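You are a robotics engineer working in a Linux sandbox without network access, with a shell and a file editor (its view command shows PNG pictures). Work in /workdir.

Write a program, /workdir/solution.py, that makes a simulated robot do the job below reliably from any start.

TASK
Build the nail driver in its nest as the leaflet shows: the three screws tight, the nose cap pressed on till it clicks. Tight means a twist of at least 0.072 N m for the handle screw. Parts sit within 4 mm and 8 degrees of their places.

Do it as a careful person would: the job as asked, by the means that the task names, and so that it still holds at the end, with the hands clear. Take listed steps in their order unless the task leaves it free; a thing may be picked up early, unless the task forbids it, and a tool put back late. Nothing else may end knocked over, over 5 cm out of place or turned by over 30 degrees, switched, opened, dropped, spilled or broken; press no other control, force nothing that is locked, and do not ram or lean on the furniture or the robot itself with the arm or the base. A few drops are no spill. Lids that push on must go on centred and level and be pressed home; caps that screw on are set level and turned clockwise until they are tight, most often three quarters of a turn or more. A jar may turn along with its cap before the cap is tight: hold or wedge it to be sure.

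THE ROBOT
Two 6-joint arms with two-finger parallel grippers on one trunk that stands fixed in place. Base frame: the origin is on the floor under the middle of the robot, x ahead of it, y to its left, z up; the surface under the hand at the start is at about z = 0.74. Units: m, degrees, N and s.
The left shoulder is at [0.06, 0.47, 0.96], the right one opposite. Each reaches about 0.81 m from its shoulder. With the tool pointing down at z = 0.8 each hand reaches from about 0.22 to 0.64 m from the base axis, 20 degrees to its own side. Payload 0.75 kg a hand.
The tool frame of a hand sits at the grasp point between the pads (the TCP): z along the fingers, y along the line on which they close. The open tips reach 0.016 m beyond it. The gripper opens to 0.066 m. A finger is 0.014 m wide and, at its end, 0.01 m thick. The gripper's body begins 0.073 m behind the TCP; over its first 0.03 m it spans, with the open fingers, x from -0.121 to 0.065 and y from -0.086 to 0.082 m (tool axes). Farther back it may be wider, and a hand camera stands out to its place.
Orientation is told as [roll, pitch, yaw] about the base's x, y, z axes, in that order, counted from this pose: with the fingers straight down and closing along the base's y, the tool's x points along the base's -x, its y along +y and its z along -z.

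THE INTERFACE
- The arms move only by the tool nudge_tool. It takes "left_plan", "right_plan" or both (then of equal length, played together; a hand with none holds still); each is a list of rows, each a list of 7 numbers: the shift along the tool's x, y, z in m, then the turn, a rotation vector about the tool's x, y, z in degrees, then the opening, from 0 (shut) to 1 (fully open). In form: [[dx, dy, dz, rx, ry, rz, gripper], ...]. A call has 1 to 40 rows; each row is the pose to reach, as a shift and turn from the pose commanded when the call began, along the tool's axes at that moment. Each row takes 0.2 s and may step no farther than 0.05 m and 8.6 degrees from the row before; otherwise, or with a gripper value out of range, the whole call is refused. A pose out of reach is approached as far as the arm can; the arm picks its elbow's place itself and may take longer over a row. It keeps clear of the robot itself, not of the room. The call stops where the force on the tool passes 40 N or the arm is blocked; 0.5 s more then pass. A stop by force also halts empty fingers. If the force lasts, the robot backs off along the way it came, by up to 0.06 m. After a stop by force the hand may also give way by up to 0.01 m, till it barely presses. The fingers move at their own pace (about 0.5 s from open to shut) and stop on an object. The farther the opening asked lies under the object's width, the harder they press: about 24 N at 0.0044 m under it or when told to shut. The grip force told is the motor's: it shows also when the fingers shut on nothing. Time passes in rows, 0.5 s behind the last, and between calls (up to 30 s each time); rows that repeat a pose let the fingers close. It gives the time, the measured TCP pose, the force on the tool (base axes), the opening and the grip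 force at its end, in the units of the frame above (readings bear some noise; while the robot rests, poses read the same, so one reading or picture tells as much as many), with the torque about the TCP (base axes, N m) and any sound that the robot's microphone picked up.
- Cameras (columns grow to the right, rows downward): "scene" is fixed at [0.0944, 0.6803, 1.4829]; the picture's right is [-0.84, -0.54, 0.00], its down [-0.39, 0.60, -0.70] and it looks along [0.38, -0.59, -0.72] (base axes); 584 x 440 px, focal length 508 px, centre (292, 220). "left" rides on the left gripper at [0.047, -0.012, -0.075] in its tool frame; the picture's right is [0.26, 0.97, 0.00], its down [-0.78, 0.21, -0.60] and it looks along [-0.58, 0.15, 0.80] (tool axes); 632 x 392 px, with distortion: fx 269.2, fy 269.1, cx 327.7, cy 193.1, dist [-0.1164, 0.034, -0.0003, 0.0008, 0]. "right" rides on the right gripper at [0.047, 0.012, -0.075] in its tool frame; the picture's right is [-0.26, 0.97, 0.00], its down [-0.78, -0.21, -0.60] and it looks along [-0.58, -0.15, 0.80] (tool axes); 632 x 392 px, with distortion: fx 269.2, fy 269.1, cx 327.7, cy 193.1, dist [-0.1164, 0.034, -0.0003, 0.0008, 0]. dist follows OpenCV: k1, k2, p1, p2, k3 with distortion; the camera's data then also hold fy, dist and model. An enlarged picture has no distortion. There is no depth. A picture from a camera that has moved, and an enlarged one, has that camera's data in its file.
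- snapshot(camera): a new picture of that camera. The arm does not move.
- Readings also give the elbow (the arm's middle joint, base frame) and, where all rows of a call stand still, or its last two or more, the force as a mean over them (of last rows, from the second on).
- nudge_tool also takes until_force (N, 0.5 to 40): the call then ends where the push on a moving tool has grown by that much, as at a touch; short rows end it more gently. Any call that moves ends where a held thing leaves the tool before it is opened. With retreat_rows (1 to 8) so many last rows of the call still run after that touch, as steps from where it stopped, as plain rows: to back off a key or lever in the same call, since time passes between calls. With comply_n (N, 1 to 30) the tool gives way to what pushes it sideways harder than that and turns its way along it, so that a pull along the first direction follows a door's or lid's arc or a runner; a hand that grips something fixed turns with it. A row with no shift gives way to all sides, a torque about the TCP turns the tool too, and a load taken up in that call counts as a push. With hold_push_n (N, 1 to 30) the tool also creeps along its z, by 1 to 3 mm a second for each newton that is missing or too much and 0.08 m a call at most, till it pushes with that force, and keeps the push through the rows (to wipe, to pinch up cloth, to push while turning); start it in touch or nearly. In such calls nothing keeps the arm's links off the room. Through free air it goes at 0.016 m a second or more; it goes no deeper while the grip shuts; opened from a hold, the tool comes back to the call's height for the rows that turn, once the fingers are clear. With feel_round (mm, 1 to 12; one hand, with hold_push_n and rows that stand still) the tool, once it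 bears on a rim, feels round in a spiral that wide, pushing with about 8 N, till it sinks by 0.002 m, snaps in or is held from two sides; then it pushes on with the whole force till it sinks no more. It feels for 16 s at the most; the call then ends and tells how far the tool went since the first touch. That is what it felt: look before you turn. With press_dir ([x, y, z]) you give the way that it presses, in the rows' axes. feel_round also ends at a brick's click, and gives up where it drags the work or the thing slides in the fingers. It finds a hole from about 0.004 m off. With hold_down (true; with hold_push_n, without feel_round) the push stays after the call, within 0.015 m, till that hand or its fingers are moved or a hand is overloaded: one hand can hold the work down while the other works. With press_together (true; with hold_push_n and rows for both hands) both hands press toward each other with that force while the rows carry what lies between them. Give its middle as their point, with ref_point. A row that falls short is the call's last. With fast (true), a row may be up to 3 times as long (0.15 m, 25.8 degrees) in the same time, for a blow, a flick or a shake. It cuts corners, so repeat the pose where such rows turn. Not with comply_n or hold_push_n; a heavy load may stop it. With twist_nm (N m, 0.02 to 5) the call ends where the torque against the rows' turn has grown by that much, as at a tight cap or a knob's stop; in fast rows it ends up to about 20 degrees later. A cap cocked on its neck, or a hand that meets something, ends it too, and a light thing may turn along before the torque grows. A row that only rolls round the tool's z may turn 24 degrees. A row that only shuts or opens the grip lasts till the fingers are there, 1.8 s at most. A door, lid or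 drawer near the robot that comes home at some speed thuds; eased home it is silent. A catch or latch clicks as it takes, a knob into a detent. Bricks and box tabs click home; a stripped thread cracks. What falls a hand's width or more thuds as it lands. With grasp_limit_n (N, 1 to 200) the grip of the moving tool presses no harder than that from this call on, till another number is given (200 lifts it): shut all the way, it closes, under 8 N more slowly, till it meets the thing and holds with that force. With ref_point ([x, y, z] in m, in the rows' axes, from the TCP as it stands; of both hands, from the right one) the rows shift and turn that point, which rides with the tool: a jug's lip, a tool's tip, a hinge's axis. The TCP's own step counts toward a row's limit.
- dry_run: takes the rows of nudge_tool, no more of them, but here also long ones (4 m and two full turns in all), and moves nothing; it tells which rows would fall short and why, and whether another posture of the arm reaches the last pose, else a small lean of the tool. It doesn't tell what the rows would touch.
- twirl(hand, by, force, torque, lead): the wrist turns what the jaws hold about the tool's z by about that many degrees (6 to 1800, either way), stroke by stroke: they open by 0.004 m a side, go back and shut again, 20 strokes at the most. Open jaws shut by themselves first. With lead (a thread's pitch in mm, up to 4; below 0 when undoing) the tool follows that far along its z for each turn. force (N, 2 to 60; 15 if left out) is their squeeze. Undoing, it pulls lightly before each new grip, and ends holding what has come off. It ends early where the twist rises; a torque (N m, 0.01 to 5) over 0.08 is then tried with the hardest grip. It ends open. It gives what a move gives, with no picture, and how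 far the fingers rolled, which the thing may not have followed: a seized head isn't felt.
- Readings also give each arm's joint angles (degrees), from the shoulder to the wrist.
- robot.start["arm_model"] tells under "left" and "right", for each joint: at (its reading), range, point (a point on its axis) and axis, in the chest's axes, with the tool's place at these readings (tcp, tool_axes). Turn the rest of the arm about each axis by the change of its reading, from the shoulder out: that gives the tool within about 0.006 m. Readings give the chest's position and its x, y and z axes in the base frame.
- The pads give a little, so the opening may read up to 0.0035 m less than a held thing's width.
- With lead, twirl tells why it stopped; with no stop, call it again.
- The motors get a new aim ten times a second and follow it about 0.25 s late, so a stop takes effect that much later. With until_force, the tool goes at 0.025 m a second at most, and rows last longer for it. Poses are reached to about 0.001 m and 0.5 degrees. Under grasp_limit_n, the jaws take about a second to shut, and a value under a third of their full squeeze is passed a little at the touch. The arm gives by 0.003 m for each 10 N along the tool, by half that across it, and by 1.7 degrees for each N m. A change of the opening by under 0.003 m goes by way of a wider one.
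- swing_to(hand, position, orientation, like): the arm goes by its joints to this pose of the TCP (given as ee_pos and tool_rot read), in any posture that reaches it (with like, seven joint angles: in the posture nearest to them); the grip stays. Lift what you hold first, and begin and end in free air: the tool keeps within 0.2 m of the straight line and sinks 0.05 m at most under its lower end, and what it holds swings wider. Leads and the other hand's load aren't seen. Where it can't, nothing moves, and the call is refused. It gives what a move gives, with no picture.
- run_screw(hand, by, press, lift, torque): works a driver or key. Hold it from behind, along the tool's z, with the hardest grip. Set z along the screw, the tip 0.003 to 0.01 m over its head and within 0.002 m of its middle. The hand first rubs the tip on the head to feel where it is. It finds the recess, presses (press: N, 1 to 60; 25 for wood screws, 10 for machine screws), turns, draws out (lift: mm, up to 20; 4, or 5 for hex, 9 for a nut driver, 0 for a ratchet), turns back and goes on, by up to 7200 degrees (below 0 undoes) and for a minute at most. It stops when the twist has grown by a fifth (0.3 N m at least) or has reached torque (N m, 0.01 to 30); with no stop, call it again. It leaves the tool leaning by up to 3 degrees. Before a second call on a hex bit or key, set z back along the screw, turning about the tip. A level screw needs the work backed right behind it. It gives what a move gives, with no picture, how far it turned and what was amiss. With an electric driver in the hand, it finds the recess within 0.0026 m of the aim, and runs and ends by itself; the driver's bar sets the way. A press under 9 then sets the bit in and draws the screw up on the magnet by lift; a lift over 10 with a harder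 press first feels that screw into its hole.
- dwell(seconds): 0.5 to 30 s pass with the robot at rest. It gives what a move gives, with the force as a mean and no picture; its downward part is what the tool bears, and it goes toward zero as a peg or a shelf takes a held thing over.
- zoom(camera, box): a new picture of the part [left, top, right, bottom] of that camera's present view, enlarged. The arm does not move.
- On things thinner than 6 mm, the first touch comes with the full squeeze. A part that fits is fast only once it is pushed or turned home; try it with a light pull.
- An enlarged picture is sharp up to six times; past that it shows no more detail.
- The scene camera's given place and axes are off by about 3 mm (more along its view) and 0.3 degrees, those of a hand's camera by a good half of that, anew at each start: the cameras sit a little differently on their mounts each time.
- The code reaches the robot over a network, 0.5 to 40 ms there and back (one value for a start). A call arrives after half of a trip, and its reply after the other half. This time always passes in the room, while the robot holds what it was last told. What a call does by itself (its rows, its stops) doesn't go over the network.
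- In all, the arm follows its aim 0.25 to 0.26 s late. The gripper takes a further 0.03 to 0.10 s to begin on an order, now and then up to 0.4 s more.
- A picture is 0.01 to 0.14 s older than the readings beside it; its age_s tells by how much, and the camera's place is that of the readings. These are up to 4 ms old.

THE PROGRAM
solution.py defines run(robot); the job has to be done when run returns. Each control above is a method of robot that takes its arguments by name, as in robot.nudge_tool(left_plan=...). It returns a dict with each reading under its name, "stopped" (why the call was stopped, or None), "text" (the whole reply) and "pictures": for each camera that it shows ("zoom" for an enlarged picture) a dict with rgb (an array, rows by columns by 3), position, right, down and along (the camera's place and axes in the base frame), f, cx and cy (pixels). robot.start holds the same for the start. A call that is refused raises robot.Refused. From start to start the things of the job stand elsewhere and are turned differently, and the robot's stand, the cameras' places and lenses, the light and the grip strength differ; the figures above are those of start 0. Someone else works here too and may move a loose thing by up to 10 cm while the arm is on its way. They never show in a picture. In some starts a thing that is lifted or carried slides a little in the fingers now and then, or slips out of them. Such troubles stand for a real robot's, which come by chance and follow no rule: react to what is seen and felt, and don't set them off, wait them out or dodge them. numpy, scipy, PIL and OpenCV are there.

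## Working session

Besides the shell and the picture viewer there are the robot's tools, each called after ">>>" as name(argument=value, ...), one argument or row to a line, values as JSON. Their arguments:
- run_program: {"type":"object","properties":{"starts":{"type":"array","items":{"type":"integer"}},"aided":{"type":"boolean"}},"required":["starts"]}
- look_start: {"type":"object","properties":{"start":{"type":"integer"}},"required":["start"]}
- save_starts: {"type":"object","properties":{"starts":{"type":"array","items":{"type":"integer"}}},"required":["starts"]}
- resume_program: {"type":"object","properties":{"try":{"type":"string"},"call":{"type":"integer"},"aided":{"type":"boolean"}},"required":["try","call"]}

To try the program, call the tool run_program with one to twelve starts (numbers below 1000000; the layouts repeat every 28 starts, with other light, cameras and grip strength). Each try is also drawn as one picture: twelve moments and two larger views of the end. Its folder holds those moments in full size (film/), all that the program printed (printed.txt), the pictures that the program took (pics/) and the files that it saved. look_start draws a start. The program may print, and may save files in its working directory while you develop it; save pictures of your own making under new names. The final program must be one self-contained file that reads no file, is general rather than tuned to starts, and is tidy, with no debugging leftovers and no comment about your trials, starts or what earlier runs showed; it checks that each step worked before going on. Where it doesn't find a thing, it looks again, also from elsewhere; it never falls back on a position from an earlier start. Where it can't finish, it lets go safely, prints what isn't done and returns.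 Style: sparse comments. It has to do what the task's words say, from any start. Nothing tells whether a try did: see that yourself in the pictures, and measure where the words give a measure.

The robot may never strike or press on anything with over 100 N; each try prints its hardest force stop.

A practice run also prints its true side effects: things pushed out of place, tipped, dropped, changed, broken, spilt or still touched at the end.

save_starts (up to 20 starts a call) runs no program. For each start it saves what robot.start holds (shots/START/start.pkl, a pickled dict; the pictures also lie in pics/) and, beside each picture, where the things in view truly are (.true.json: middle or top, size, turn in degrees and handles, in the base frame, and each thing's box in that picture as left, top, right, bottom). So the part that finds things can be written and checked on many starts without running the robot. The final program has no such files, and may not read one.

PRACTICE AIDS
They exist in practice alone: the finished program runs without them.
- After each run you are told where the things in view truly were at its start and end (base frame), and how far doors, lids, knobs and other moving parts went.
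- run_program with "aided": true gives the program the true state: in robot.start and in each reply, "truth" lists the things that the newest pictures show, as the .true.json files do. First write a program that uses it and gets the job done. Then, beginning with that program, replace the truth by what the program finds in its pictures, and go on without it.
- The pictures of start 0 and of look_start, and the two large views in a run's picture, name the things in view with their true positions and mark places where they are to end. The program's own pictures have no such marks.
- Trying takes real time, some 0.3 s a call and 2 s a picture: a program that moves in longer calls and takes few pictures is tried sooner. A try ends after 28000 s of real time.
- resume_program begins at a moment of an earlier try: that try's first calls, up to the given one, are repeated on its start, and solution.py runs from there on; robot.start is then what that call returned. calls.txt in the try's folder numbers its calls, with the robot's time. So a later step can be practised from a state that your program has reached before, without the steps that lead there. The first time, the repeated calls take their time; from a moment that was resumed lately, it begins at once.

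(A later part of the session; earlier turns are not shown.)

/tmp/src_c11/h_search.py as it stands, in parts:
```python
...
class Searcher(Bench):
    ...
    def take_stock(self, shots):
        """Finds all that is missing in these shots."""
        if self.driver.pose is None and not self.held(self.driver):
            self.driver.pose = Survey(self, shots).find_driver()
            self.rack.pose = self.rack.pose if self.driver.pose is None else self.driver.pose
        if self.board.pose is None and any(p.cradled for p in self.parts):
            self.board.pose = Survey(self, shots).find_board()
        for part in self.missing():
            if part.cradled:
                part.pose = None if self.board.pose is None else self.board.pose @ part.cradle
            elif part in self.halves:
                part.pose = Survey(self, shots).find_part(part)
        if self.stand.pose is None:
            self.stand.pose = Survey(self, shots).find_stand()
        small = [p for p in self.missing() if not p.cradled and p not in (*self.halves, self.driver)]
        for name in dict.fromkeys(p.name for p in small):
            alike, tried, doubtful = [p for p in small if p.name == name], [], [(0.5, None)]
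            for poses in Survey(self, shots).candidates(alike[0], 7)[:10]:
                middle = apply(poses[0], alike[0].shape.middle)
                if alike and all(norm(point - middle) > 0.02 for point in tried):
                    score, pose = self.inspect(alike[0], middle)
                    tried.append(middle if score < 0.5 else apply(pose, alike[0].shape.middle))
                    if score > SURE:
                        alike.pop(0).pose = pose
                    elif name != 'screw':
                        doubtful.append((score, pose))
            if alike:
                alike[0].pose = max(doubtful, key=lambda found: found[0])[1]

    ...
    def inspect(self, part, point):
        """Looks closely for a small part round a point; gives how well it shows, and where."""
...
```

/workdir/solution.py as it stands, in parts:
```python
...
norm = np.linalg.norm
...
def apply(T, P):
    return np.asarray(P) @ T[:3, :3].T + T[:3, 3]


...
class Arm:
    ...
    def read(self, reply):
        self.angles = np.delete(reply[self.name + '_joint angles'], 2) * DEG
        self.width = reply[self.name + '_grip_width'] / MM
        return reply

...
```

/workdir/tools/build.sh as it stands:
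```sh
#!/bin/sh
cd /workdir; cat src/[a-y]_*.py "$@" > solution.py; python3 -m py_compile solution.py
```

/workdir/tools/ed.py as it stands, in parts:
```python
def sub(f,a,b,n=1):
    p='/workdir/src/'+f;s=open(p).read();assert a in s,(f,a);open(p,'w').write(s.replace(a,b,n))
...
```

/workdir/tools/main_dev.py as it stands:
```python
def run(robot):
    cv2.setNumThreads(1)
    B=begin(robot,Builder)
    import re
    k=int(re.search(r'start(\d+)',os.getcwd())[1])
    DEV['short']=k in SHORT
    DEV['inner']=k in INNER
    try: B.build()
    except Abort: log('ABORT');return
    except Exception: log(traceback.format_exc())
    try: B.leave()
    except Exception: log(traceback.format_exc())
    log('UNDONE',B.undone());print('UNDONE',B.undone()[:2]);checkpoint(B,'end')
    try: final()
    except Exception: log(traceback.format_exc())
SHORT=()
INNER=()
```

>>> run_program(
  starts=[168,170,176,178,179,183,184,186,187,189,190,194],
  aided=true,
)

```text
start 168: the program ran to its end; ended at 233 s after 83 calls; force stops 0; side effects: none; picture: runs/040_start168/film.png
truly, at the start (base frame, m): pegged handle half middle [0.316, 0.263, 0.751], turned -130.0 degrees; collared nail tube middle [0.56, -0.085, 0.762], turned -8.0 degrees; brass ram middle [0.507, -0.036, 0.757], turned -8.0 degrees; ram spring middle [0.497, -0.11, 0.757], turned -8.0 degrees; nylon buffer middle [0.489, -0.165, 0.759], turned -8.0 degrees; release button middle [0.537, 0.087, 0.747], turned 162.0 degrees; button spring middle [0.483, -0.209, 0.752], turned -8.0 degrees; drilled handle half middle [0.528, 0.281, 0.749], turned -180.0 degrees; handle screw middle [0.321, 0.12, 0.76], turned -27.0 degrees; handle screw middle [0.284, 0.105, 0.754], turned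 -112.0 degrees; handle screw middle [0.372, -0.152, 0.754], turned -112.0 degrees; chrome nose cap middle [0.543, -0.209, 0.759], turned -8.0 degrees; electric cross screwdriver middle [0.44, -0.35, 0.899], turned -94.0 degrees; way bar (green end pushed in: it drives in; red: o middle [0.436, -0.349, 0.848], slid to 0.005 (shut -0.005, open 0.005); screw stand middle [0.312, -0.235, 0.751], turned -90.0 degrees; cross screwdriver middle [0.53, -0.355, 0.837], turned -94.0 degrees
truly, at the end (base frame, m): pegged handle half middle [0.316, 0.263, 0.751], turned -130.0 degrees; collared nail tube middle [0.56, -0.085, 0.762], turned -8.0 degrees; brass ram middle [0.507, -0.036, 0.757], turned -8.0 degrees; ram spring middle [0.497, -0.11, 0.757], turned -8.0 degrees; nylon buffer middle [0.489, -0.165, 0.759], turned -8.0 degrees; release button middle [0.537, 0.087, 0.747], turned 162.0 degrees; button spring middle [0.483, -0.209, 0.752], turned -8.0 degrees; drilled handle half middle [0.528, 0.281, 0.749], turned -180.0 degrees; handle screw middle [0.321, 0.12, 0.76], turned -27.0 degrees; handle screw middle [0.284, 0.105, 0.754], turned -112.0 degrees; handle screw middle [0.372, -0.152, 0.754], turned -112.0 degrees; chrome nose cap middle [0.543, -0.209, 0.759], turned -8.0 degrees; electric cross screwdriver middle [0.44, -0.35, 0.899], turned -94.0 degrees; way bar (green end pushed in: it drives in; red: o middle [0.436, -0.349, 0.848], slid to 0.005 (shut -0.005, open 0.005); rusty striker middle [0.392, 0.63, 0.792], turned -90.0 degrees; pillar spacer middle [0.322, -0.53, 0.755], turned -90.0 degrees
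truly, parts that move: way bar (green end pushed in: it drives in; red: o slides from -5 (shut) to 5 (open) mm: 5 at the start, 5 to 5 on the way, 5 at the end; electric cross screwdriver shaft turns from 0 (shut) to 360 (open) degrees: -0 at the start, -0 to -0 on the way, -0 at the end
UNDONE ['the pegged half is not in its place', 'the tube is not in its place']

start 170: the program ran to its end; ended at 192 s after 79 calls; force stops 0; side effects: none; picture: runs/040_start170/film.png
truly, at the start (base frame, m): pegged handle half middle [0.342, 0.15, 0.751], turned -94.0 degrees; collared nail tube middle [0.541, -0.202, 0.762], turned -17.0 degrees; brass ram middle [0.497, -0.145, 0.757], turned -17.0 degrees; ram spring middle [0.475, -0.216, 0.757], turned -17.0 degrees; nylon buffer middle [0.458, -0.269, 0.759], turned -17.0 degrees; release button middle [0.547, 0.256, 0.747], turned 104.0 degrees; button spring middle [0.445, -0.312, 0.752], turned -17.0 degrees; drilled handle half middle [0.508, 0.093, 0.749], turned -105.0 degrees; handle screw middle [0.334, -0.094, 0.76], turned -95.0 degrees; handle screw middle [0.303, -0.22, 0.754], turned 96.0 degrees; handle screw middle [0.353, -0.034, 0.76], turned 18.0 degrees; chrome nose cap middle [0.504, -0.321, 0.759], turned -17.0 degrees; electric cross screwdriver middle [0.397, -0.429, 0.899], turned -100.0 degrees; way bar (green end pushed in: it drives in; red: o middle [0.392, -0.428, 0.848], slid to 0.005 (shut -0.005, open 0.005); cross screwdriver middle [0.485, -0.445, 0.837], turned -100.0 degrees; electric cross screwdriver shaft middle [0.398, -0.429, 0.795], turned to -0.0 degrees (shut 0.0, open 360.0)
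truly, at the end (base frame, m): pegged handle half middle [0.342, 0.15, 0.751], turned -94.0 degrees; collared nail tube middle [0.541, -0.202, 0.762], turned -17.0 degrees; brass ram middle [0.497, -0.145, 0.757], turned -17.0 degrees; ram spring middle [0.475, -0.216, 0.757], turned -17.0 degrees; nylon buffer middle [0.458, -0.269, 0.759], turned -17.0 degrees; release button middle [0.547, 0.256, 0.747], turned 104.0 degrees; button spring middle [0.445, -0.312, 0.752], turned -17.0 degrees; drilled handle half middle [0.508, 0.093, 0.749], turned -105.0 degrees; handle screw middle [0.334, -0.094, 0.76], turned -95.0 degrees; handle screw middle [0.303, -0.22, 0.754], turned 96.0 degrees; handle screw middle [0.353, -0.034, 0.76], turned 18.0 degrees; chrome nose cap middle [0.504, -0.321, 0.759], turned -17.0 degrees; electric cross screwdriver middle [0.397, -0.429, 0.899], turned -100.0 degrees; way bar (green end pushed in: it drives in; red: o middle [0.392, -0.428, 0.848], slid to 0.005 (shut -0.005, open 0.005); cross screwdriver middle [0.485, -0.445, 0.837], turned -100.0 degrees; rusty striker middle [0.392, 0.53, 0.792], turned -90.0 degrees
truly, parts that move: way bar (green end pushed in: it drives in; red: o slides from -5 (shut) to 5 (open) mm: 5 at the start, 5 to 5 on the way, 5 at the end; electric cross screwdriver shaft turns from 0 (shut) to 360 (open) degrees: -0 at the start, -0 to -0 on the way, -0 at the end
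UNDONE ['the pegged half is not in its place', 'the tube is not in its place']

start 176: the program ran to its end; ended at 230 s after 83 calls; force stops 0; side effects: none; picture: runs/040_start176/film.png
truly, at the start (base frame, m): pegged handle half middle [0.407, 0.386, 0.751], turned -132.0 degrees; collared nail tube middle [0.552, -0.038, 0.762], turned -9.0 degrees; brass ram middle [0.5, 0.012, 0.757], turned -9.0 degrees; ram spring middle [0.489, -0.062, 0.757], turned -9.0 degrees; nylon buffer middle [0.48, -0.116, 0.759], turned -9.0 degrees; release button middle [0.61, 0.126, 0.747], turned 68.0 degrees; button spring middle [0.473, -0.161, 0.752], turned -9.0 degrees; drilled handle half middle [0.353, 0.18, 0.749], turned -34.0 degrees; handle screw middle [0.399, -0.186, 0.754], turned 170.0 degrees; handle screw middle [0.265, -0.04, 0.754], turned 0.0 degrees; handle screw middle [0.356, -0.013, 0.76], turned -164.0 degrees; chrome nose cap middle [0.533, -0.161, 0.759], turned -9.0 degrees; electric cross screwdriver middle [0.442, -0.34, 0.899], turned -83.0 degrees; screw stand middle [0.312, -0.235, 0.751], turned -90.0 degrees; way bar (green end pushed in: it drives in; red: o middle [0.437, -0.341, 0.848], slid to 0.005 (shut -0.005, open 0.005); works board middle [0.519, -0.071, 0.749], turned -99.0 degrees
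truly, at the end (base frame, m): pegged handle half middle [0.407, 0.386, 0.751], turned -132.0 degrees; collared nail tube middle [0.552, -0.038, 0.762], turned -9.0 degrees; brass ram middle [0.5, 0.012, 0.757], turned -9.0 degrees; ram spring middle [0.489, -0.062, 0.757], turned -9.0 degrees; nylon buffer middle [0.48, -0.116, 0.759], turned -9.0 degrees; release button middle [0.61, 0.126, 0.747], turned 68.0 degrees; button spring middle [0.473, -0.161, 0.752], turned -9.0 degrees; drilled handle half middle [0.353, 0.18, 0.749], turned -34.0 degrees; handle screw middle [0.399, -0.186, 0.754], turned 170.0 degrees; handle screw middle [0.356, -0.013, 0.76], turned -164.0 degrees; electric cross screwdriver middle [0.442, -0.34, 0.899], turned -83.0 degrees; way bar (green end pushed in: it drives in; red: o middle [0.437, -0.341, 0.848], slid to 0.005 (shut -0.005, open 0.005); rusty striker middle [0.392, 0.63, 0.792], turned -90.0 degrees; pillar spacer middle [0.322, -0.53, 0.755], turned -90.0 degrees; yellow die spring middle [0.392, -0.524, 0.758], turned -90.0 degrees; pillar spacer middle [0.322, -0.595, 0.755], turned -90.0 degrees
truly, parts that move: way bar (green end pushed in: it drives in; red: o slides from -5 (shut) to 5 (open) mm: 5 at the start, 5 to 5 on the way, 5 at the end
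UNDONE ['the pegged half is not in its place', 'the tube is not in its place']

start 178: the program ran to its end; ended at 206 s after 80 calls; force stops 0; side effects: none; picture: runs/040_start178/film.png
truly, at the start (base frame, m): pegged handle half middle [0.343, 0.246, 0.751], turned 91.0 degrees; collared nail tube middle [0.561, -0.105, 0.762], turned 11.0 degrees; brass ram middle [0.496, -0.075, 0.757], turned 11.0 degrees; ram spring middle [0.509, -0.148, 0.757], turned 11.0 degrees; nylon buffer middle [0.519, -0.203, 0.759], turned 11.0 degrees; release button middle [0.4, -0.22, 0.747], turned -89.0 degrees; button spring middle [0.527, -0.247, 0.752], turned 11.0 degrees; drilled handle half middle [0.519, 0.258, 0.749], turned 151.0 degrees; handle screw middle [0.395, -0.018, 0.76], turned 47.0 degrees; handle screw middle [0.38, -0.104, 0.76], turned 155.0 degrees; handle screw middle [0.373, -0.073, 0.76], turned -55.0 degrees; chrome nose cap middle [0.585, -0.227, 0.759], turned 11.0 degrees; electric cross screwdriver middle [0.429, -0.356, 0.899], turned -92.0 degrees; way bar (green end pushed in: it drives in; red: o middle [0.424, -0.355, 0.848], slid to 0.005 (shut -0.005, open 0.005); screw stand middle [0.312, -0.285, 0.751], turned -90.0 degrees; cross screwdriver middle [0.519, -0.359, 0.837], turned -92.0 degrees
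truly, at the end (base frame, m): pegged handle half middle [0.343, 0.246, 0.751], turned 91.0 degrees; collared nail tube middle [0.561, -0.105, 0.762], turned 11.0 degrees; brass ram middle [0.496, -0.075, 0.757], turned 11.0 degrees; ram spring middle [0.509, -0.148, 0.757], turned 11.0 degrees; nylon buffer middle [0.519, -0.203, 0.759], turned 11.0 degrees; release button middle [0.4, -0.22, 0.747], turned -89.0 degrees; drilled handle half middle [0.519, 0.258, 0.749], turned 151.0 degrees; handle screw middle [0.395, -0.018, 0.76], turned 47.0 degrees; handle screw middle [0.38, -0.104, 0.76], turned 155.0 degrees; handle screw middle [0.373, -0.073, 0.76], turned -55.0 degrees; chrome nose cap middle [0.585, -0.227, 0.759], turned 11.0 degrees; electric cross screwdriver middle [0.429, -0.356, 0.899], turned -92.0 degrees; way bar (green end pushed in: it drives in; red: o middle [0.424, -0.355, 0.848], slid to 0.005 (shut -0.005, open 0.005); rusty striker middle [0.392, 0.58, 0.792], turned -90.0 degrees; cross screwdriver middle [0.519, -0.359, 0.837], turned -92.0 degrees; pillar spacer middle [0.322, -0.58, 0.755], turned -90.0 degrees
truly, parts that move: way bar (green end pushed in: it drives in; red: o slides from -5 (shut) to 5 (open) mm: 5 at the start, 5 to 5 on the way, 5 at the end
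UNDONE ['the pegged half is not in its place', 'the tube is not in its place']

start 179: the program ran to its end; ended at 211 s after 81 calls; force stops 0; side effects: none; picture: runs/040_start179/film.png
truly, at the start (base frame, m): pegged handle half middle [0.368, 0.058, 0.751], turned 8.0 degrees; collared nail tube middle [0.563, -0.237, 0.762], turned 0.0 degrees; brass ram middle [0.504, -0.196, 0.757], turned 0.0 degrees; ram spring middle [0.504, -0.271, 0.757], turned 0.0 degrees; nylon buffer middle [0.504, -0.326, 0.759], turned 0.0 degrees; release button middle [0.542, -0.11, 0.747], turned -146.0 degrees; button spring middle [0.504, -0.371, 0.752], turned 0.0 degrees; drilled handle half middle [0.727, 0.127, 0.749], turned 7.0 degrees; handle screw middle [0.415, -0.095, 0.76], turned -40.0 degrees; handle screw middle [0.371, -0.271, 0.754], turned -123.0 degrees; chrome nose cap middle [0.564, -0.362, 0.759], turned 0.0 degrees; electric cross screwdriver middle [0.443, -0.454, 0.899], turned -88.0 degrees; way bar (green end pushed in: it drives in; red: o middle [0.439, -0.454, 0.848], slid to 0.005 (shut -0.005, open 0.005); cross screwdriver middle [0.533, -0.45, 0.837], turned -88.0 degrees; screwdriver block middle [0.49, -0.452, 0.775], turned -88.0 degrees; screw stand middle [0.312, -0.385, 0.751], turned -90.0 degrees
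truly, at the end (base frame, m): pegged handle half middle [0.368, 0.058, 0.751], turned 8.0 degrees; collared nail tube middle [0.563, -0.237, 0.762], turned 0.0 degrees; brass ram middle [0.504, -0.196, 0.757], turned 0.0 degrees; ram spring middle [0.504, -0.271, 0.757], turned 0.0 degrees; nylon buffer middle [0.504, -0.326, 0.759], turned 0.0 degrees; release button middle [0.542, -0.11, 0.747], turned -146.0 degrees; drilled handle half middle [0.727, 0.127, 0.749], turned 7.0 degrees; handle screw middle [0.415, -0.095, 0.76], turned -40.0 degrees; handle screw middle [0.371, -0.271, 0.754], turned -123.0 degrees; chrome nose cap middle [0.564, -0.362, 0.759], turned 0.0 degrees; electric cross screwdriver middle [0.443, -0.454, 0.899], turned -88.0 degrees; way bar (green end pushed in: it drives in; red: o middle [0.439, -0.454, 0.848], slid to 0.005 (shut -0.005, open 0.005); rusty striker middle [0.392, 0.48, 0.792], turned -90.0 degrees; cross screwdriver middle [0.533, -0.45, 0.837], turned -88.0 degrees; striker stand middle [0.392, 0.48, 0.76], turned -90.0 degrees; screw stand middle [0.312, -0.385, 0.751], turned -90.0 degrees
truly, parts that move: way bar (green end pushed in: it drives in; red: o slides from -5 (shut) to 5 (open) mm: 5 at the start, 5 to 5 on the way, 5 at the end
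UNDONE ['the pegged half is not in its place', 'the tube is not in its place']

start 183: the program ran to its end; ended at 205 s after 77 calls; force stops 0; side effects: none; picture: runs/040_start183/film.png
truly, at the start (base frame, m): pegged handle half middle [0.422, 0.32, 0.751], turned -87.0 degrees; collared nail tube middle [0.599, -0.035, 0.762], turned -21.0 degrees; brass ram middle [0.559, 0.025, 0.757], turned -22.0 degrees; ram spring middle [0.532, -0.045, 0.757], turned -22.0 degrees; nylon buffer middle [0.511, -0.096, 0.759], turned -22.0 degrees; release button middle [0.585, 0.162, 0.747], turned -23.0 degrees; button spring middle [0.495, -0.138, 0.752], turned -22.0 degrees; drilled handle half middle [0.602, 0.312, 0.749], turned 1.0 degrees; handle screw middle [0.387, 0.219, 0.754], turned 100.0 degrees; handle screw middle [0.727, -0.21, 0.754], turned 65.0 degrees; chrome nose cap middle [0.554, -0.151, 0.759], turned -21.0 degrees; press base middle [0.442, -0.71, 0.805], turned -90.0 degrees; pillar spacer middle [0.372, -0.545, 0.755], turned -90.0 degrees; yellow die spring middle [0.442, -0.539, 0.758], turned -90.0 degrees; pillar spacer middle [0.372, -0.48, 0.755], turned -90.0 degrees; flanged bush middle [0.512, -0.545, 0.752], turned -90.0 degrees
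truly, at the end (base frame, m): pegged handle half middle [0.422, 0.32, 0.751], turned -87.0 degrees; collared nail tube middle [0.599, -0.035, 0.762], turned -21.0 degrees; brass ram middle [0.559, 0.025, 0.757], turned -22.0 degrees; ram spring middle [0.532, -0.045, 0.757], turned -22.0 degrees; nylon buffer middle [0.511, -0.096, 0.759], turned -22.0 degrees; release button middle [0.585, 0.162, 0.747], turned -23.0 degrees; button spring middle [0.495, -0.138, 0.752], turned -22.0 degrees; drilled handle half middle [0.602, 0.312, 0.749], turned 1.0 degrees; handle screw middle [0.362, -0.067, 0.754], turned -51.0 degrees; handle screw middle [0.387, 0.219, 0.754], turned 100.0 degrees; chrome nose cap middle [0.554, -0.151, 0.759], turned -21.0 degrees; electric cross screwdriver middle [0.52, -0.314, 0.899], turned -52.0 degrees; pillar spacer middle [0.372, -0.48, 0.755], turned -90.0 degrees; pillar spacer middle [0.372, -0.545, 0.755], turned -90.0 degrees; yellow die spring middle [0.442, -0.474, 0.758], turned -90.0 degrees; yellow die spring middle [0.442, -0.539, 0.758], turned -90.0 degrees
truly, parts that move: way bar (green end pushed in: it drives in; red: o slides from -5 (shut) to 5 (open) mm: 5 at the start, 5 to 5 on the way, 5 at the end; electric cross screwdriver shaft turns from 0 (shut) to 360 (open) degrees: -0 at the start, -0 to -0 on the way, -0 at the end
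UNDONE ['the pegged half is not in its place', 'the tube is not in its place']

start 184: the program ran to its end; ended at 184 s after 77 calls; force stops 0; side effects: none; picture: runs/040_start184/film.png
truly, at the start (base frame, m): pegged handle half middle [0.326, 0.267, 0.751], turned -95.0 degrees; collared nail tube middle [0.528, -0.038, 0.762], turned 2.0 degrees; brass ram middle [0.468, 0.001, 0.757], turned 2.0 degrees; ram spring middle [0.471, -0.074, 0.757], turned 2.0 degrees; nylon buffer middle [0.473, -0.129, 0.759], turned 2.0 degrees; release button middle [0.341, -0.069, 0.747], turned -2.0 degrees; button spring middle [0.474, -0.174, 0.752], turned 2.0 degrees; drilled handle half middle [0.565, 0.378, 0.749], turned 78.0 degrees; handle screw middle [0.346, 0.115, 0.76], turned -14.0 degrees; handle screw middle [0.265, -0.085, 0.754], turned 61.0 degrees; handle screw middle [0.413, -0.137, 0.754], turned -158.0 degrees; chrome nose cap middle [0.534, -0.163, 0.759], turned 2.0 degrees; electric cross screwdriver middle [0.427, -0.266, 0.899], turned -91.0 degrees; cross screwdriver middle [0.517, -0.268, 0.837], turned -91.0 degrees; screw stand middle [0.277, -0.166, 0.751], turned -95.0 degrees; screwdriver block middle [0.473, -0.267, 0.775], turned -91.0 degrees
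truly, at the end (base frame, m): pegged handle half middle [0.326, 0.267, 0.751], turned -95.0 degrees; collared nail tube middle [0.528, -0.038, 0.762], turned 2.0 degrees; brass ram middle [0.468, 0.001, 0.757], turned 2.0 degrees; ram spring middle [0.471, -0.074, 0.757], turned 2.0 degrees; nylon buffer middle [0.473, -0.129, 0.759], turned 2.0 degrees; release button middle [0.341, -0.069, 0.747], turned -2.0 degrees; drilled handle half middle [0.565, 0.378, 0.749], turned 78.0 degrees; handle screw middle [0.346, 0.115, 0.76], turned -14.0 degrees; handle screw middle [0.413, -0.137, 0.754], turned -158.0 degrees; chrome nose cap middle [0.534, -0.163, 0.759], turned 2.0 degrees; electric cross screwdriver middle [0.427, -0.266, 0.899], turned -91.0 degrees; yellow die spring middle [0.342, -0.539, 0.758], turned -90.0 degrees; yellow die spring middle [0.342, -0.474, 0.758], turned -90.0 degrees; pillar spacer middle [0.272, -0.545, 0.755], turned -90.0 degrees; pillar spacer middle [0.272, -0.48, 0.755], turned -90.0 degrees; rusty striker middle [0.342, 0.68, 0.792], turned -90.0 degrees
truly, parts that move: way bar (green end pushed in: it drives in; red: o slides from -5 (shut) to 5 (open) mm: 5 at the start, 5 to 5 on the way, 5 at the end; electric cross screwdriver shaft turns from 0 (shut) to 360 (open) degrees: -0 at the start, -0 to -0 on the way, -0 at the end
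UNDONE ['the pegged half is not in its place', 'the tube is not in its place']

start 186: the program ran to its end; ended at 215 s after 81 calls; force stops 0; side effects: none; picture: runs/040_start186/film.png
truly, at the start (base frame, m): pegged handle half middle [0.361, 0.17, 0.751], turned -18.0 degrees; collared nail tube middle [0.578, -0.138, 0.762], turned -3.0 degrees; brass ram middle [0.521, -0.094, 0.757], turned -3.0 degrees; ram spring middle [0.517, -0.168, 0.757], turned -3.0 degrees; nylon buffer middle [0.514, -0.223, 0.759], turned -3.0 degrees; release button middle [0.498, 0.211, 0.747], turned -160.0 degrees; button spring middle [0.512, -0.268, 0.752], turned -3.0 degrees; drilled handle half middle [0.56, 0.075, 0.749], turned 92.0 degrees; handle screw middle [0.279, -0.168, 0.754], turned 176.0 degrees; handle screw middle [0.366, -0.104, 0.76], turned -149.0 degrees; handle screw middle [0.368, -0.228, 0.754], turned -147.0 degrees; chrome nose cap middle [0.572, -0.263, 0.759], turned -3.0 degrees; electric cross screwdriver middle [0.437, -0.394, 0.899], turned -73.0 degrees; way bar (green end pushed in: it drives in; red: o middle [0.433, -0.395, 0.848], slid to 0.005 (shut -0.005, open 0.005); cross screwdriver middle [0.523, -0.367, 0.837], turned -73.0 degrees; screw stand middle [0.312, -0.285, 0.751], turned -90.0 degrees
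truly, at the end (base frame, m): pegged handle half middle [0.361, 0.17, 0.751], turned -18.0 degrees; collared nail tube middle [0.578, -0.138, 0.762], turned -3.0 degrees; brass ram middle [0.521, -0.094, 0.757], turned -3.0 degrees; ram spring middle [0.517, -0.168, 0.757], turned -3.0 degrees; nylon buffer middle [0.514, -0.223, 0.759], turned -3.0 degrees; release button middle [0.498, 0.211, 0.747], turned -160.0 degrees; button spring middle [0.512, -0.268, 0.752], turned -3.0 degrees; drilled handle half middle [0.56, 0.075, 0.749], turned 92.0 degrees; handle screw middle [0.279, -0.168, 0.754], turned 176.0 degrees; handle screw middle [0.366, -0.104, 0.76], turned -149.0 degrees; handle screw middle [0.368, -0.228, 0.754], turned -147.0 degrees; chrome nose cap middle [0.572, -0.263, 0.759], turned -3.0 degrees; electric cross screwdriver middle [0.437, -0.394, 0.899], turned -73.0 degrees; way bar (green end pushed in: it drives in; red: o middle [0.433, -0.395, 0.848], slid to 0.005 (shut -0.005, open 0.005); rusty striker middle [0.392, 0.58, 0.792], turned -90.0 degrees; cross screwdriver middle [0.523, -0.367, 0.837], turned -73.0 degrees
truly, parts that move: way bar (green end pushed in: it drives in; red: o slides from -5 (shut) to 5 (open) mm: 5 at the start, 5 to 5 on the way, 5 at the end; electric cross screwdriver shaft turns from 0 (shut) to 360 (open) degrees: -0 at the start, -0 to -0 on the way, -0 at the end
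UNDONE ['the pegged half is not in its place', 'the tube is not in its place']

start 187: the program ran to its end; ended at 217 s after 81 calls; force stops 0; side effects: none; picture: runs/040_start187/film.png
truly, at the start (base frame, m): pegged handle half middle [0.384, 0.079, 0.751], turned -89.0 degrees; collared nail tube middle [0.613, -0.24, 0.762], turned -2.0 degrees; brass ram middle [0.556, -0.196, 0.757], turned -3.0 degrees; ram spring middle [0.553, -0.27, 0.757], turned -3.0 degrees; nylon buffer middle [0.55, -0.325, 0.759], turned -3.0 degrees; release button middle [0.622, -0.11, 0.747], turned 61.0 degrees; button spring middle [0.548, -0.37, 0.752], turned -3.0 degrees; drilled handle half middle [0.566, -0.006, 0.749], turned 5.0 degrees; handle screw middle [0.412, -0.308, 0.754], turned 118.0 degrees; handle screw middle [0.443, -0.368, 0.754], turned -160.0 degrees; handle screw middle [0.366, -0.263, 0.754], turned -178.0 degrees; chrome nose cap middle [0.608, -0.364, 0.759], turned -3.0 degrees; electric cross screwdriver middle [0.483, -0.493, 0.899], turned -75.0 degrees; screw stand middle [0.362, -0.385, 0.751], turned -90.0 degrees; cross screwdriver middle [0.57, -0.47, 0.837], turned -75.0 degrees; screwdriver block middle [0.528, -0.481, 0.775], turned -75.0 degrees
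truly, at the end (base frame, m): pegged handle half middle [0.384, 0.079, 0.751], turned -89.0 degrees; collared nail tube middle [0.613, -0.24, 0.762], turned -2.0 degrees; brass ram middle [0.556, -0.196, 0.757], turned -3.0 degrees; ram spring middle [0.553, -0.27, 0.757], turned -3.0 degrees; nylon buffer middle [0.55, -0.325, 0.759], turned -3.0 degrees; release button middle [0.622, -0.11, 0.747], turned 61.0 degrees; button spring middle [0.548, -0.37, 0.752], turned -3.0 degrees; drilled handle half middle [0.566, -0.006, 0.749], turned 5.0 degrees; handle screw middle [0.412, -0.308, 0.754], turned 118.0 degrees; handle screw middle [0.443, -0.368, 0.754], turned -160.0 degrees; handle screw middle [0.366, -0.263, 0.754], turned -178.0 degrees; chrome nose cap middle [0.608, -0.364, 0.759], turned -3.0 degrees; electric cross screwdriver middle [0.483, -0.493, 0.899], turned -75.0 degrees; way bar (green end pushed in: it drives in; red: o middle [0.479, -0.494, 0.848], slid to 0.005 (shut -0.005, open 0.005); cross screwdriver middle [0.57, -0.47, 0.837], turned -75.0 degrees; screw stand middle [0.362, -0.385, 0.751], turned -90.0 degrees
truly, parts that move: way bar (green end pushed in: it drives in; red: o slides from -5 (shut) to 5 (open) mm: 5 at the start, 5 to 5 on the way, 5 at the end
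UNDONE ['the pegged half is not in its place', 'the tube is not in its place']

start 189: the program ran to its end; ended at 209 s after 80 calls; force stops 0; side effects: none; picture: runs/040_start189/film.png
truly, at the start (base frame, m): pegged handle half middle [0.531, 0.186, 0.751], turned -89.0 degrees; collared nail tube middle [0.626, -0.074, 0.762], turned -5.0 degrees; brass ram middle [0.571, -0.028, 0.757], turned -5.0 degrees; release button middle [0.469, -0.173, 0.747], turned -123.0 degrees; drilled handle half middle [0.632, 0.379, 0.749], turned 157.0 degrees; press base middle [0.442, -0.71, 0.805], turned -90.0 degrees; barrel saddle middle [0.377, -0.875, 0.754], turned -90.0 degrees; pillar spacer middle [0.372, -0.545, 0.755], turned -90.0 degrees; yellow die spring middle [0.442, -0.539, 0.758], turned -90.0 degrees; headed drift middle [0.582, -0.777, 0.772], turned -90.0 degrees; orange end stop middle [0.582, -0.729, 0.771], turned -90.0 degrees; pillar spacer middle [0.372, -0.48, 0.755], turned -90.0 degrees; works board middle [0.596, -0.109, 0.749], turned -95.0 degrees; steel dowel middle [0.582, -0.633, 0.766], turned -90.0 degrees; screw stand middle [0.362, -0.185, 0.751], turned -90.0 degrees; dowel stand middle [0.582, -0.705, 0.75], turned -90.0 degrees
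truly, at the end (base frame, m): pegged handle half middle [0.531, 0.186, 0.751], turned -89.0 degrees; release button middle [0.469, -0.173, 0.747], turned -123.0 degrees; drilled handle half middle [0.632, 0.379, 0.749], turned 157.0 degrees; handle screw middle [0.517, -0.023, 0.743], turned 88.0 degrees; handle screw middle [0.336, -0.069, 0.754], turned 135.0 degrees; electric cross screwdriver middle [0.458, -0.291, 0.899], turned -94.0 degrees; pillar spacer middle [0.372, -0.48, 0.755], turned -90.0 degrees; pillar spacer middle [0.372, -0.545, 0.755], turned -90.0 degrees; way bar (green end pushed in: it drives in; red: o middle [0.454, -0.291, 0.848], slid to 0.005 (shut -0.005, open 0.005); yellow die spring middle [0.442, -0.474, 0.758], turned -90.0 degrees; yellow die spring middle [0.442, -0.539, 0.758], turned -90.0 degrees; rusty striker middle [0.442, 0.68, 0.792], turned -90.0 degrees; cross screwdriver middle [0.548, -0.297, 0.837], turned -94.0 degrees; striker stand middle [0.442, 0.68, 0.76], turned -90.0 degrees; flanged bush middle [0.512, -0.48, 0.752], turned -90.0 degrees; flanged bush middle [0.512, -0.545, 0.752], turned -90.0 degrees
truly, parts that move: way bar (green end pushed in: it drives in; red: o slides from -5 (shut) to 5 (open) mm: 5 at the start, 5 to 5 on the way, 5 at the end; electric cross screwdriver shaft turns from 0 (shut) to 360 (open) degrees: -0 at the start, -0 to -0 on the way, -0 at the end
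UNDONE ['the pegged half is not in its place', 'the tube is not in its place']

start 190: the program ran to its end; ended at 227 s after 82 calls; force stops 0; side effects: none; picture: runs/040_start190/film.png
truly, at the start (base frame, m): pegged handle half middle [0.374, 0.229, 0.751], turned -102.0 degrees; collared nail tube middle [0.548, -0.041, 0.762], turned -1.0 degrees; brass ram middle [0.49, 0.001, 0.757], turned -1.0 degrees; ram spring middle [0.488, -0.073, 0.757], turned -2.0 degrees; nylon buffer middle [0.487, -0.128, 0.759], turned -2.0 degrees; release button middle [0.314, -0.118, 0.747], turned -104.0 degrees; button spring middle [0.486, -0.173, 0.752], turned -2.0 degrees; drilled handle half middle [0.606, 0.298, 0.749], turned -158.0 degrees; handle screw middle [0.263, -0.084, 0.754], turned -80.0 degrees; handle screw middle [0.264, -0.173, 0.754], turned 42.0 degrees; handle screw middle [0.36, 0.007, 0.76], turned 141.0 degrees; chrome nose cap middle [0.546, -0.166, 0.759], turned -1.0 degrees; electric cross screwdriver middle [0.399, -0.31, 0.899], turned -113.0 degrees; way bar (green end pushed in: it drives in; red: o middle [0.395, -0.308, 0.848], slid to 0.005 (shut -0.005, open 0.005); cross screwdriver middle [0.482, -0.344, 0.837], turned -113.0 degrees; electric cross screwdriver shaft middle [0.4, -0.31, 0.795], turned to -0.0 degrees (shut 0.0, open 360.0)
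truly, at the end (base frame, m): pegged handle half middle [0.374, 0.229, 0.751], turned -102.0 degrees; collared nail tube middle [0.548, -0.041, 0.762], turned -1.0 degrees; brass ram middle [0.49, 0.001, 0.757], turned -1.0 degrees; ram spring middle [0.488, -0.073, 0.757], turned -2.0 degrees; nylon buffer middle [0.487, -0.128, 0.759], turned -2.0 degrees; release button middle [0.314, -0.118, 0.747], turned -104.0 degrees; button spring middle [0.486, -0.173, 0.752], turned -2.0 degrees; drilled handle half middle [0.606, 0.298, 0.749], turned -158.0 degrees; handle screw middle [0.263, -0.084, 0.754], turned -80.0 degrees; handle screw middle [0.264, -0.173, 0.754], turned 42.0 degrees; handle screw middle [0.36, 0.007, 0.76], turned 141.0 degrees; chrome nose cap middle [0.546, -0.166, 0.759], turned -1.0 degrees; electric cross screwdriver middle [0.399, -0.31, 0.899], turned -113.0 degrees; cross screwdriver middle [0.482, -0.344, 0.837], turned -113.0 degrees; way bar (green end pushed in: it drives in; red: o middle [0.395, -0.308, 0.848], slid to 0.005 (shut -0.005, open 0.005); pillar spacer middle [0.322, -0.53, 0.755], turned -90.0 degrees
truly, parts that move: way bar (green end pushed in: it drives in; red: o slides from -5 (shut) to 5 (open) mm: 5 at the start, 5 to 5 on the way, 5 at the end; electric cross screwdriver shaft turns from 0 (shut) to 360 (open) degrees: -0 at the start, -0 to -0 on the way, -0 at the end
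UNDONE ['the pegged half is not in its place', 'the tube is not in its place']

start 194: the program ran to its end; ended at 410 s after 165 calls; force stops 0; side effects: none; picture: runs/040_start194/film.png
truly, at the start (base frame, m): pegged handle half middle [0.32, 0.109, 0.751], turned -113.0 degrees; collared nail tube middle [0.603, -0.155, 0.762], turned 13.0 degrees; brass ram middle [0.536, -0.128, 0.757], turned 13.0 degrees; ram spring middle [0.553, -0.201, 0.757], turned 13.0 degrees; nylon buffer middle [0.565, -0.254, 0.759], turned 13.0 degrees; release button middle [0.554, -0.029, 0.747], turned 28.0 degrees; button spring middle [0.575, -0.298, 0.752], turned 13.0 degrees; drilled handle half middle [0.551, 0.11, 0.749], turned 124.0 degrees; handle screw middle [0.442, -0.02, 0.76], turned 152.0 degrees; handle screw middle [0.423, -0.31, 0.754], turned -116.0 degrees; handle screw middle [0.464, -0.14, 0.76], turned -95.0 degrees; chrome nose cap middle [0.632, -0.276, 0.759], turned 13.0 degrees; electric cross screwdriver middle [0.57, -0.454, 0.899], turned -90.0 degrees; way bar (green end pushed in: it drives in; red: o middle [0.565, -0.454, 0.848], slid to 0.005 (shut -0.005, open 0.005); cross screwdriver middle [0.66, -0.454, 0.837], turned -90.0 degrees; electric cross screwdriver shaft middle [0.571, -0.454, 0.795], turned to -0.0 degrees (shut 0.0, open 360.0)
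truly, at the end (base frame, m): pegged handle half middle [0.32, 0.109, 0.751], turned -113.0 degrees; collared nail tube middle [0.603, -0.155, 0.762], turned 13.0 degrees; release button middle [0.554, -0.029, 0.747], turned 28.0 degrees; drilled handle half middle [0.551, 0.11, 0.749], turned 124.0 degrees; handle screw middle [0.442, -0.02, 0.76], turned 152.0 degrees; handle screw middle [0.423, -0.31, 0.754], turned -116.0 degrees; handle screw middle [0.464, -0.14, 0.76], turned -95.0 degrees; electric cross screwdriver middle [0.57, -0.454, 0.899], turned -90.0 degrees; rusty striker middle [0.442, 0.48, 0.792], turned -90.0 degrees; way bar (green end pushed in: it drives in; red: o middle [0.565, -0.454, 0.848], slid to 0.005 (shut -0.005, open 0.005); striker stand middle [0.442, 0.48, 0.76], turned -90.0 degrees; screw stand middle [0.362, -0.385, 0.751], turned -90.0 degrees; pillar spacer middle [0.372, -0.68, 0.755], turned -90.0 degrees; yellow die spring middle [0.442, -0.674, 0.758], turned -90.0 degrees; cross screwdriver middle [0.66, -0.454, 0.837], turned -90.0 degrees; pillar spacer middle [0.372, -0.745, 0.755], turned -90.0 degrees
truly, parts that move: way bar (green end pushed in: it drives in; red: o slides from -5 (shut) to 5 (open) mm: 5 at the start, 5 to 5 on the way, 5 at the end; electric cross screwdriver shaft turns from 0 (shut) to 360 (open) degrees: -0 at the start, -0 to -0 on the way, -0 at the end
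UNDONE ['the pegged half is not in its place', 'the tube is not in its place']
```

```bash
cd /workdir; for s in 168 194 183; do tail -32 runs/040_start$s/log.txt | grep -v FINAL | cut -c1-220; echo; done
```

```text
74 310s pose_of 0.96
74 313s pose_of 0.92
82 360s inspect button [538.  90. 747.] 3 0.77 (array([537.57,  89.47, 747.  ]), array([0., 0., 1.]))
82 360s Traceback (most recent call last):
  File "solution.py", line 2248, in run
    try: B.build()
         ~~~~~~~^^
  File "solution.py", line 2101, in build
    self.first_look()
    ~~~~~~~~~~~~~~~^^
  File "solution.py", line 1395, in first_look
    self.take_stock(self.shots)
    ~~~~~~~~~~~~~~~^^^^^^^^^^^^
  File "solution.py", line 1424, in take_stock
    middle = apply(poses[0], alike[0].shape.middle)
                             ~~~~~^^^
IndexError: list index out of range

83 369s UNDONE ['the pegged half is not in its place', 'the tube is not in its place', 'the buffer is not in its place', 'the ram is not in its place', 'the ram spring is not in its place', 'the button spring is not in i
83 369s CHECKPOINT end cpu 41 {'swing_to': 3, 'nudge_tool': 234, 'zoom': 64}

156 591s pose_of 0.91
156 594s pose_of 0.91
163 643s inspect button [552. -32. 747.] 3 0.72 (array([554.72, -31.47, 747.  ]), array([0., 0., 1.]))
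163 643s Traceback (most recent call last):
  File "solution.py", line 2248, in run
    try: B.build()
         ~~~~~~~^^
  File "solution.py", line 2101, in build
    self.first_look()
    ~~~~~~~~~~~~~~~^^
  File "solution.py", line 1395, in first_look
    self.take_stock(self.shots)
    ~~~~~~~~~~~~~~~^^^^^^^^^^^^
  File "solution.py", line 1424, in take_stock
    middle = apply(poses[0], alike[0].shape.middle)
                             ~~~~~^^^
IndexError: list index out of range

165 658s UNDONE ['the pegged half is not in its place', 'the tube is not in its place', 'the buffer is not in its place', 'the ram is not in its place', 'the ram spring is not in its place', 'the button spring is not in 
165 658s CHECKPOINT end cpu 92 {'swing_to': 3, 'nudge_tool': 413, 'zoom': 128}

70 313s pose_of 0.97
70 320s pose_of 0.74
76 363s inspect button [590. 154. 747.] 2 0.77 (array([591.64, 152.7 , 747.  ]), array([0., 0., 1.]))
76 363s Traceback (most recent call last):
  File "solution.py", line 2248, in run
    try: B.build()
         ~~~~~~~^^
  File "solution.py", line 2101, in build
    self.first_look()
    ~~~~~~~~~~~~~~~^^
  File "solution.py", line 1395, in first_look
    self.take_stock(self.shots)
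    ~~~~~~~~~~~~~~~^^^^^^^^^^^^
  File "solution.py", line 1424, in take_stock
    middle = apply(poses[0], alike[0].shape.middle)
                             ~~~~~^^^
IndexError: list index out of range

77 374s UNDONE ['the pegged half is not in its place', 'the tube is not in its place', 'the buffer is not in its place', 'the ram is not in its place', 'the ram spring is not in its place', 'the button spring is not in i
77 374s CHECKPOINT end cpu 63 {'swing_to': 3, 'nudge_tool': 203, 'zoom': 65}
```

```bash
cd /workdir; cat > /tmp/e.py <<'EOF'
exec(open('/workdir/tools/ed.py').read())
sub('h_search.py',"""                middle = apply(poses[0], alike[0].shape.middle)
                if alike and all(norm(point - middle) > 0.02 for point in tried):
                    score, pose = self.inspect(alike[0], middle)
                    tried.append(middle if score < 0.5 else apply(pose, alike[0].shape.middle))
""","""                middle = apply(poses[0], centre)
                if alike and all(norm(point - middle) > 0.02 for point in tried):
                    score, pose = self.inspect(alike[0], middle)
                    tried.append(middle if score < 0.5 else apply(pose, centre))
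""")
sub('h_search.py',"""[(0.5, None)]
""","""[(0.5, None)]
            centre = alike[0].shape.middle
""")
EOF
python /tmp/e.py; tools/build.sh tools/harness.py tools/main_dev.py; python tools/lint.py solution.py; for r in runs/*/; do n=$(basename $r); grep -m1 'CHECKPOINT looked' $r/log.txt 2>/dev/null | sed "s/^/$n /"; done | awk -F_ '{c[$1]++; if(c[$1]<3) print}' | cut -c1-160; ls runs | cut -d_ -f1 | uniq -c | tail -22 | tr '\n' ' '; grep -h 'CHECKPOINT end' runs/039_*/log.txt
```

```text
undefined set()
self attrs set()
unused {'__getattr__', 'restore', 'last', 'run', '_'}
015_start3 94 234s CHECKPOINT looked
019_start3 90 151s CHECKPOINT looked
031_start58 96 163s CHECKPOINT looked
031_start66 97 173s CHECKPOINT looked
034_start28 132 287s CHECKPOINT looked
034_start31 98 223s CHECKPOINT looked
035_start100 127 441s CHECKPOINT looked
035_start103 98 385s CHECKPOINT looked
038_start118 103 964s CHECKPOINT looked cpu 90 {'swing_to': 1, 'nudge_tool': 141, 'zoom': 55}
038_start120 99 951s CHECKPOINT looked cpu 91 {'swing_to': 1, 'nudge_tool': 126, 'zoom': 56}
039_start140 133 584s CHECKPOINT looked cpu 92 {'swing_to': 1, 'nudge_tool': 312, 'zoom': 88}
039_start142 99 376s CHECKPOINT looked cpu 47 {'swing_to': 1, 'nudge_tool': 218, 'zoom': 66}
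      1 018       1 019       1 020       1 021       1 022       1 023       1 024       1 025       1 026       1 027       1 028       1 029      12 030       3 031       1 032       1 033       3 034      12 035      12 036      12 038      12 039      12 040 456 1503s CHECKPOINT end cpu 159 {'swing_to': 2, 'nudge_tool': 1007, 'zoom': 225}
330 1026s CHECKPOINT end cpu 97 {'swing_to': 2, 'nudge_tool': 669, 'zoom': 177}
1188 4375s CHECKPOINT end cpu 278 {'swing_to': 1, 'nudge_tool': 3195, 'zoom': 810}
840 3254s CHECKPOINT end cpu 254 {'swing_to': 1, 'nudge_tool': 2351, 'zoom': 551}
228 960s CHECKPOINT end cpu 183 {'swing_to': 3, 'nudge_tool': 554, 'zoom': 121}
334 1060s CHECKPOINT end cpu 109 {'swing_to': 4, 'nudge_tool': 670, 'zoom': 183}
919 3133s CHECKPOINT end cpu 278 {'swing_to': 1, 'nudge_tool': 2220, 'zoom': 548}
305 1131s CHECKPOINT end cpu 158 {'swing_to': 3, 'nudge_tool': 692, 'zoom': 178}
301 1016s CHECKPOINT end cpu 103 {'swing_to': 4, 'nudge_tool': 632, 'zoom': 181}
413 1407s CHECKPOINT end cpu 154 {'swing_to': 4, 'nudge_tool': 950, 'zoom': 210}
464 1395s CHECKPOINT end cpu 115 {'swing_to': 6, 'nudge_tool': 956, 'zoom': 228}
356 1096s CHECKPOINT end cpu 105 {'swing_to': 7, 'nudge_tool': 692, 'zoom': 198}
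```

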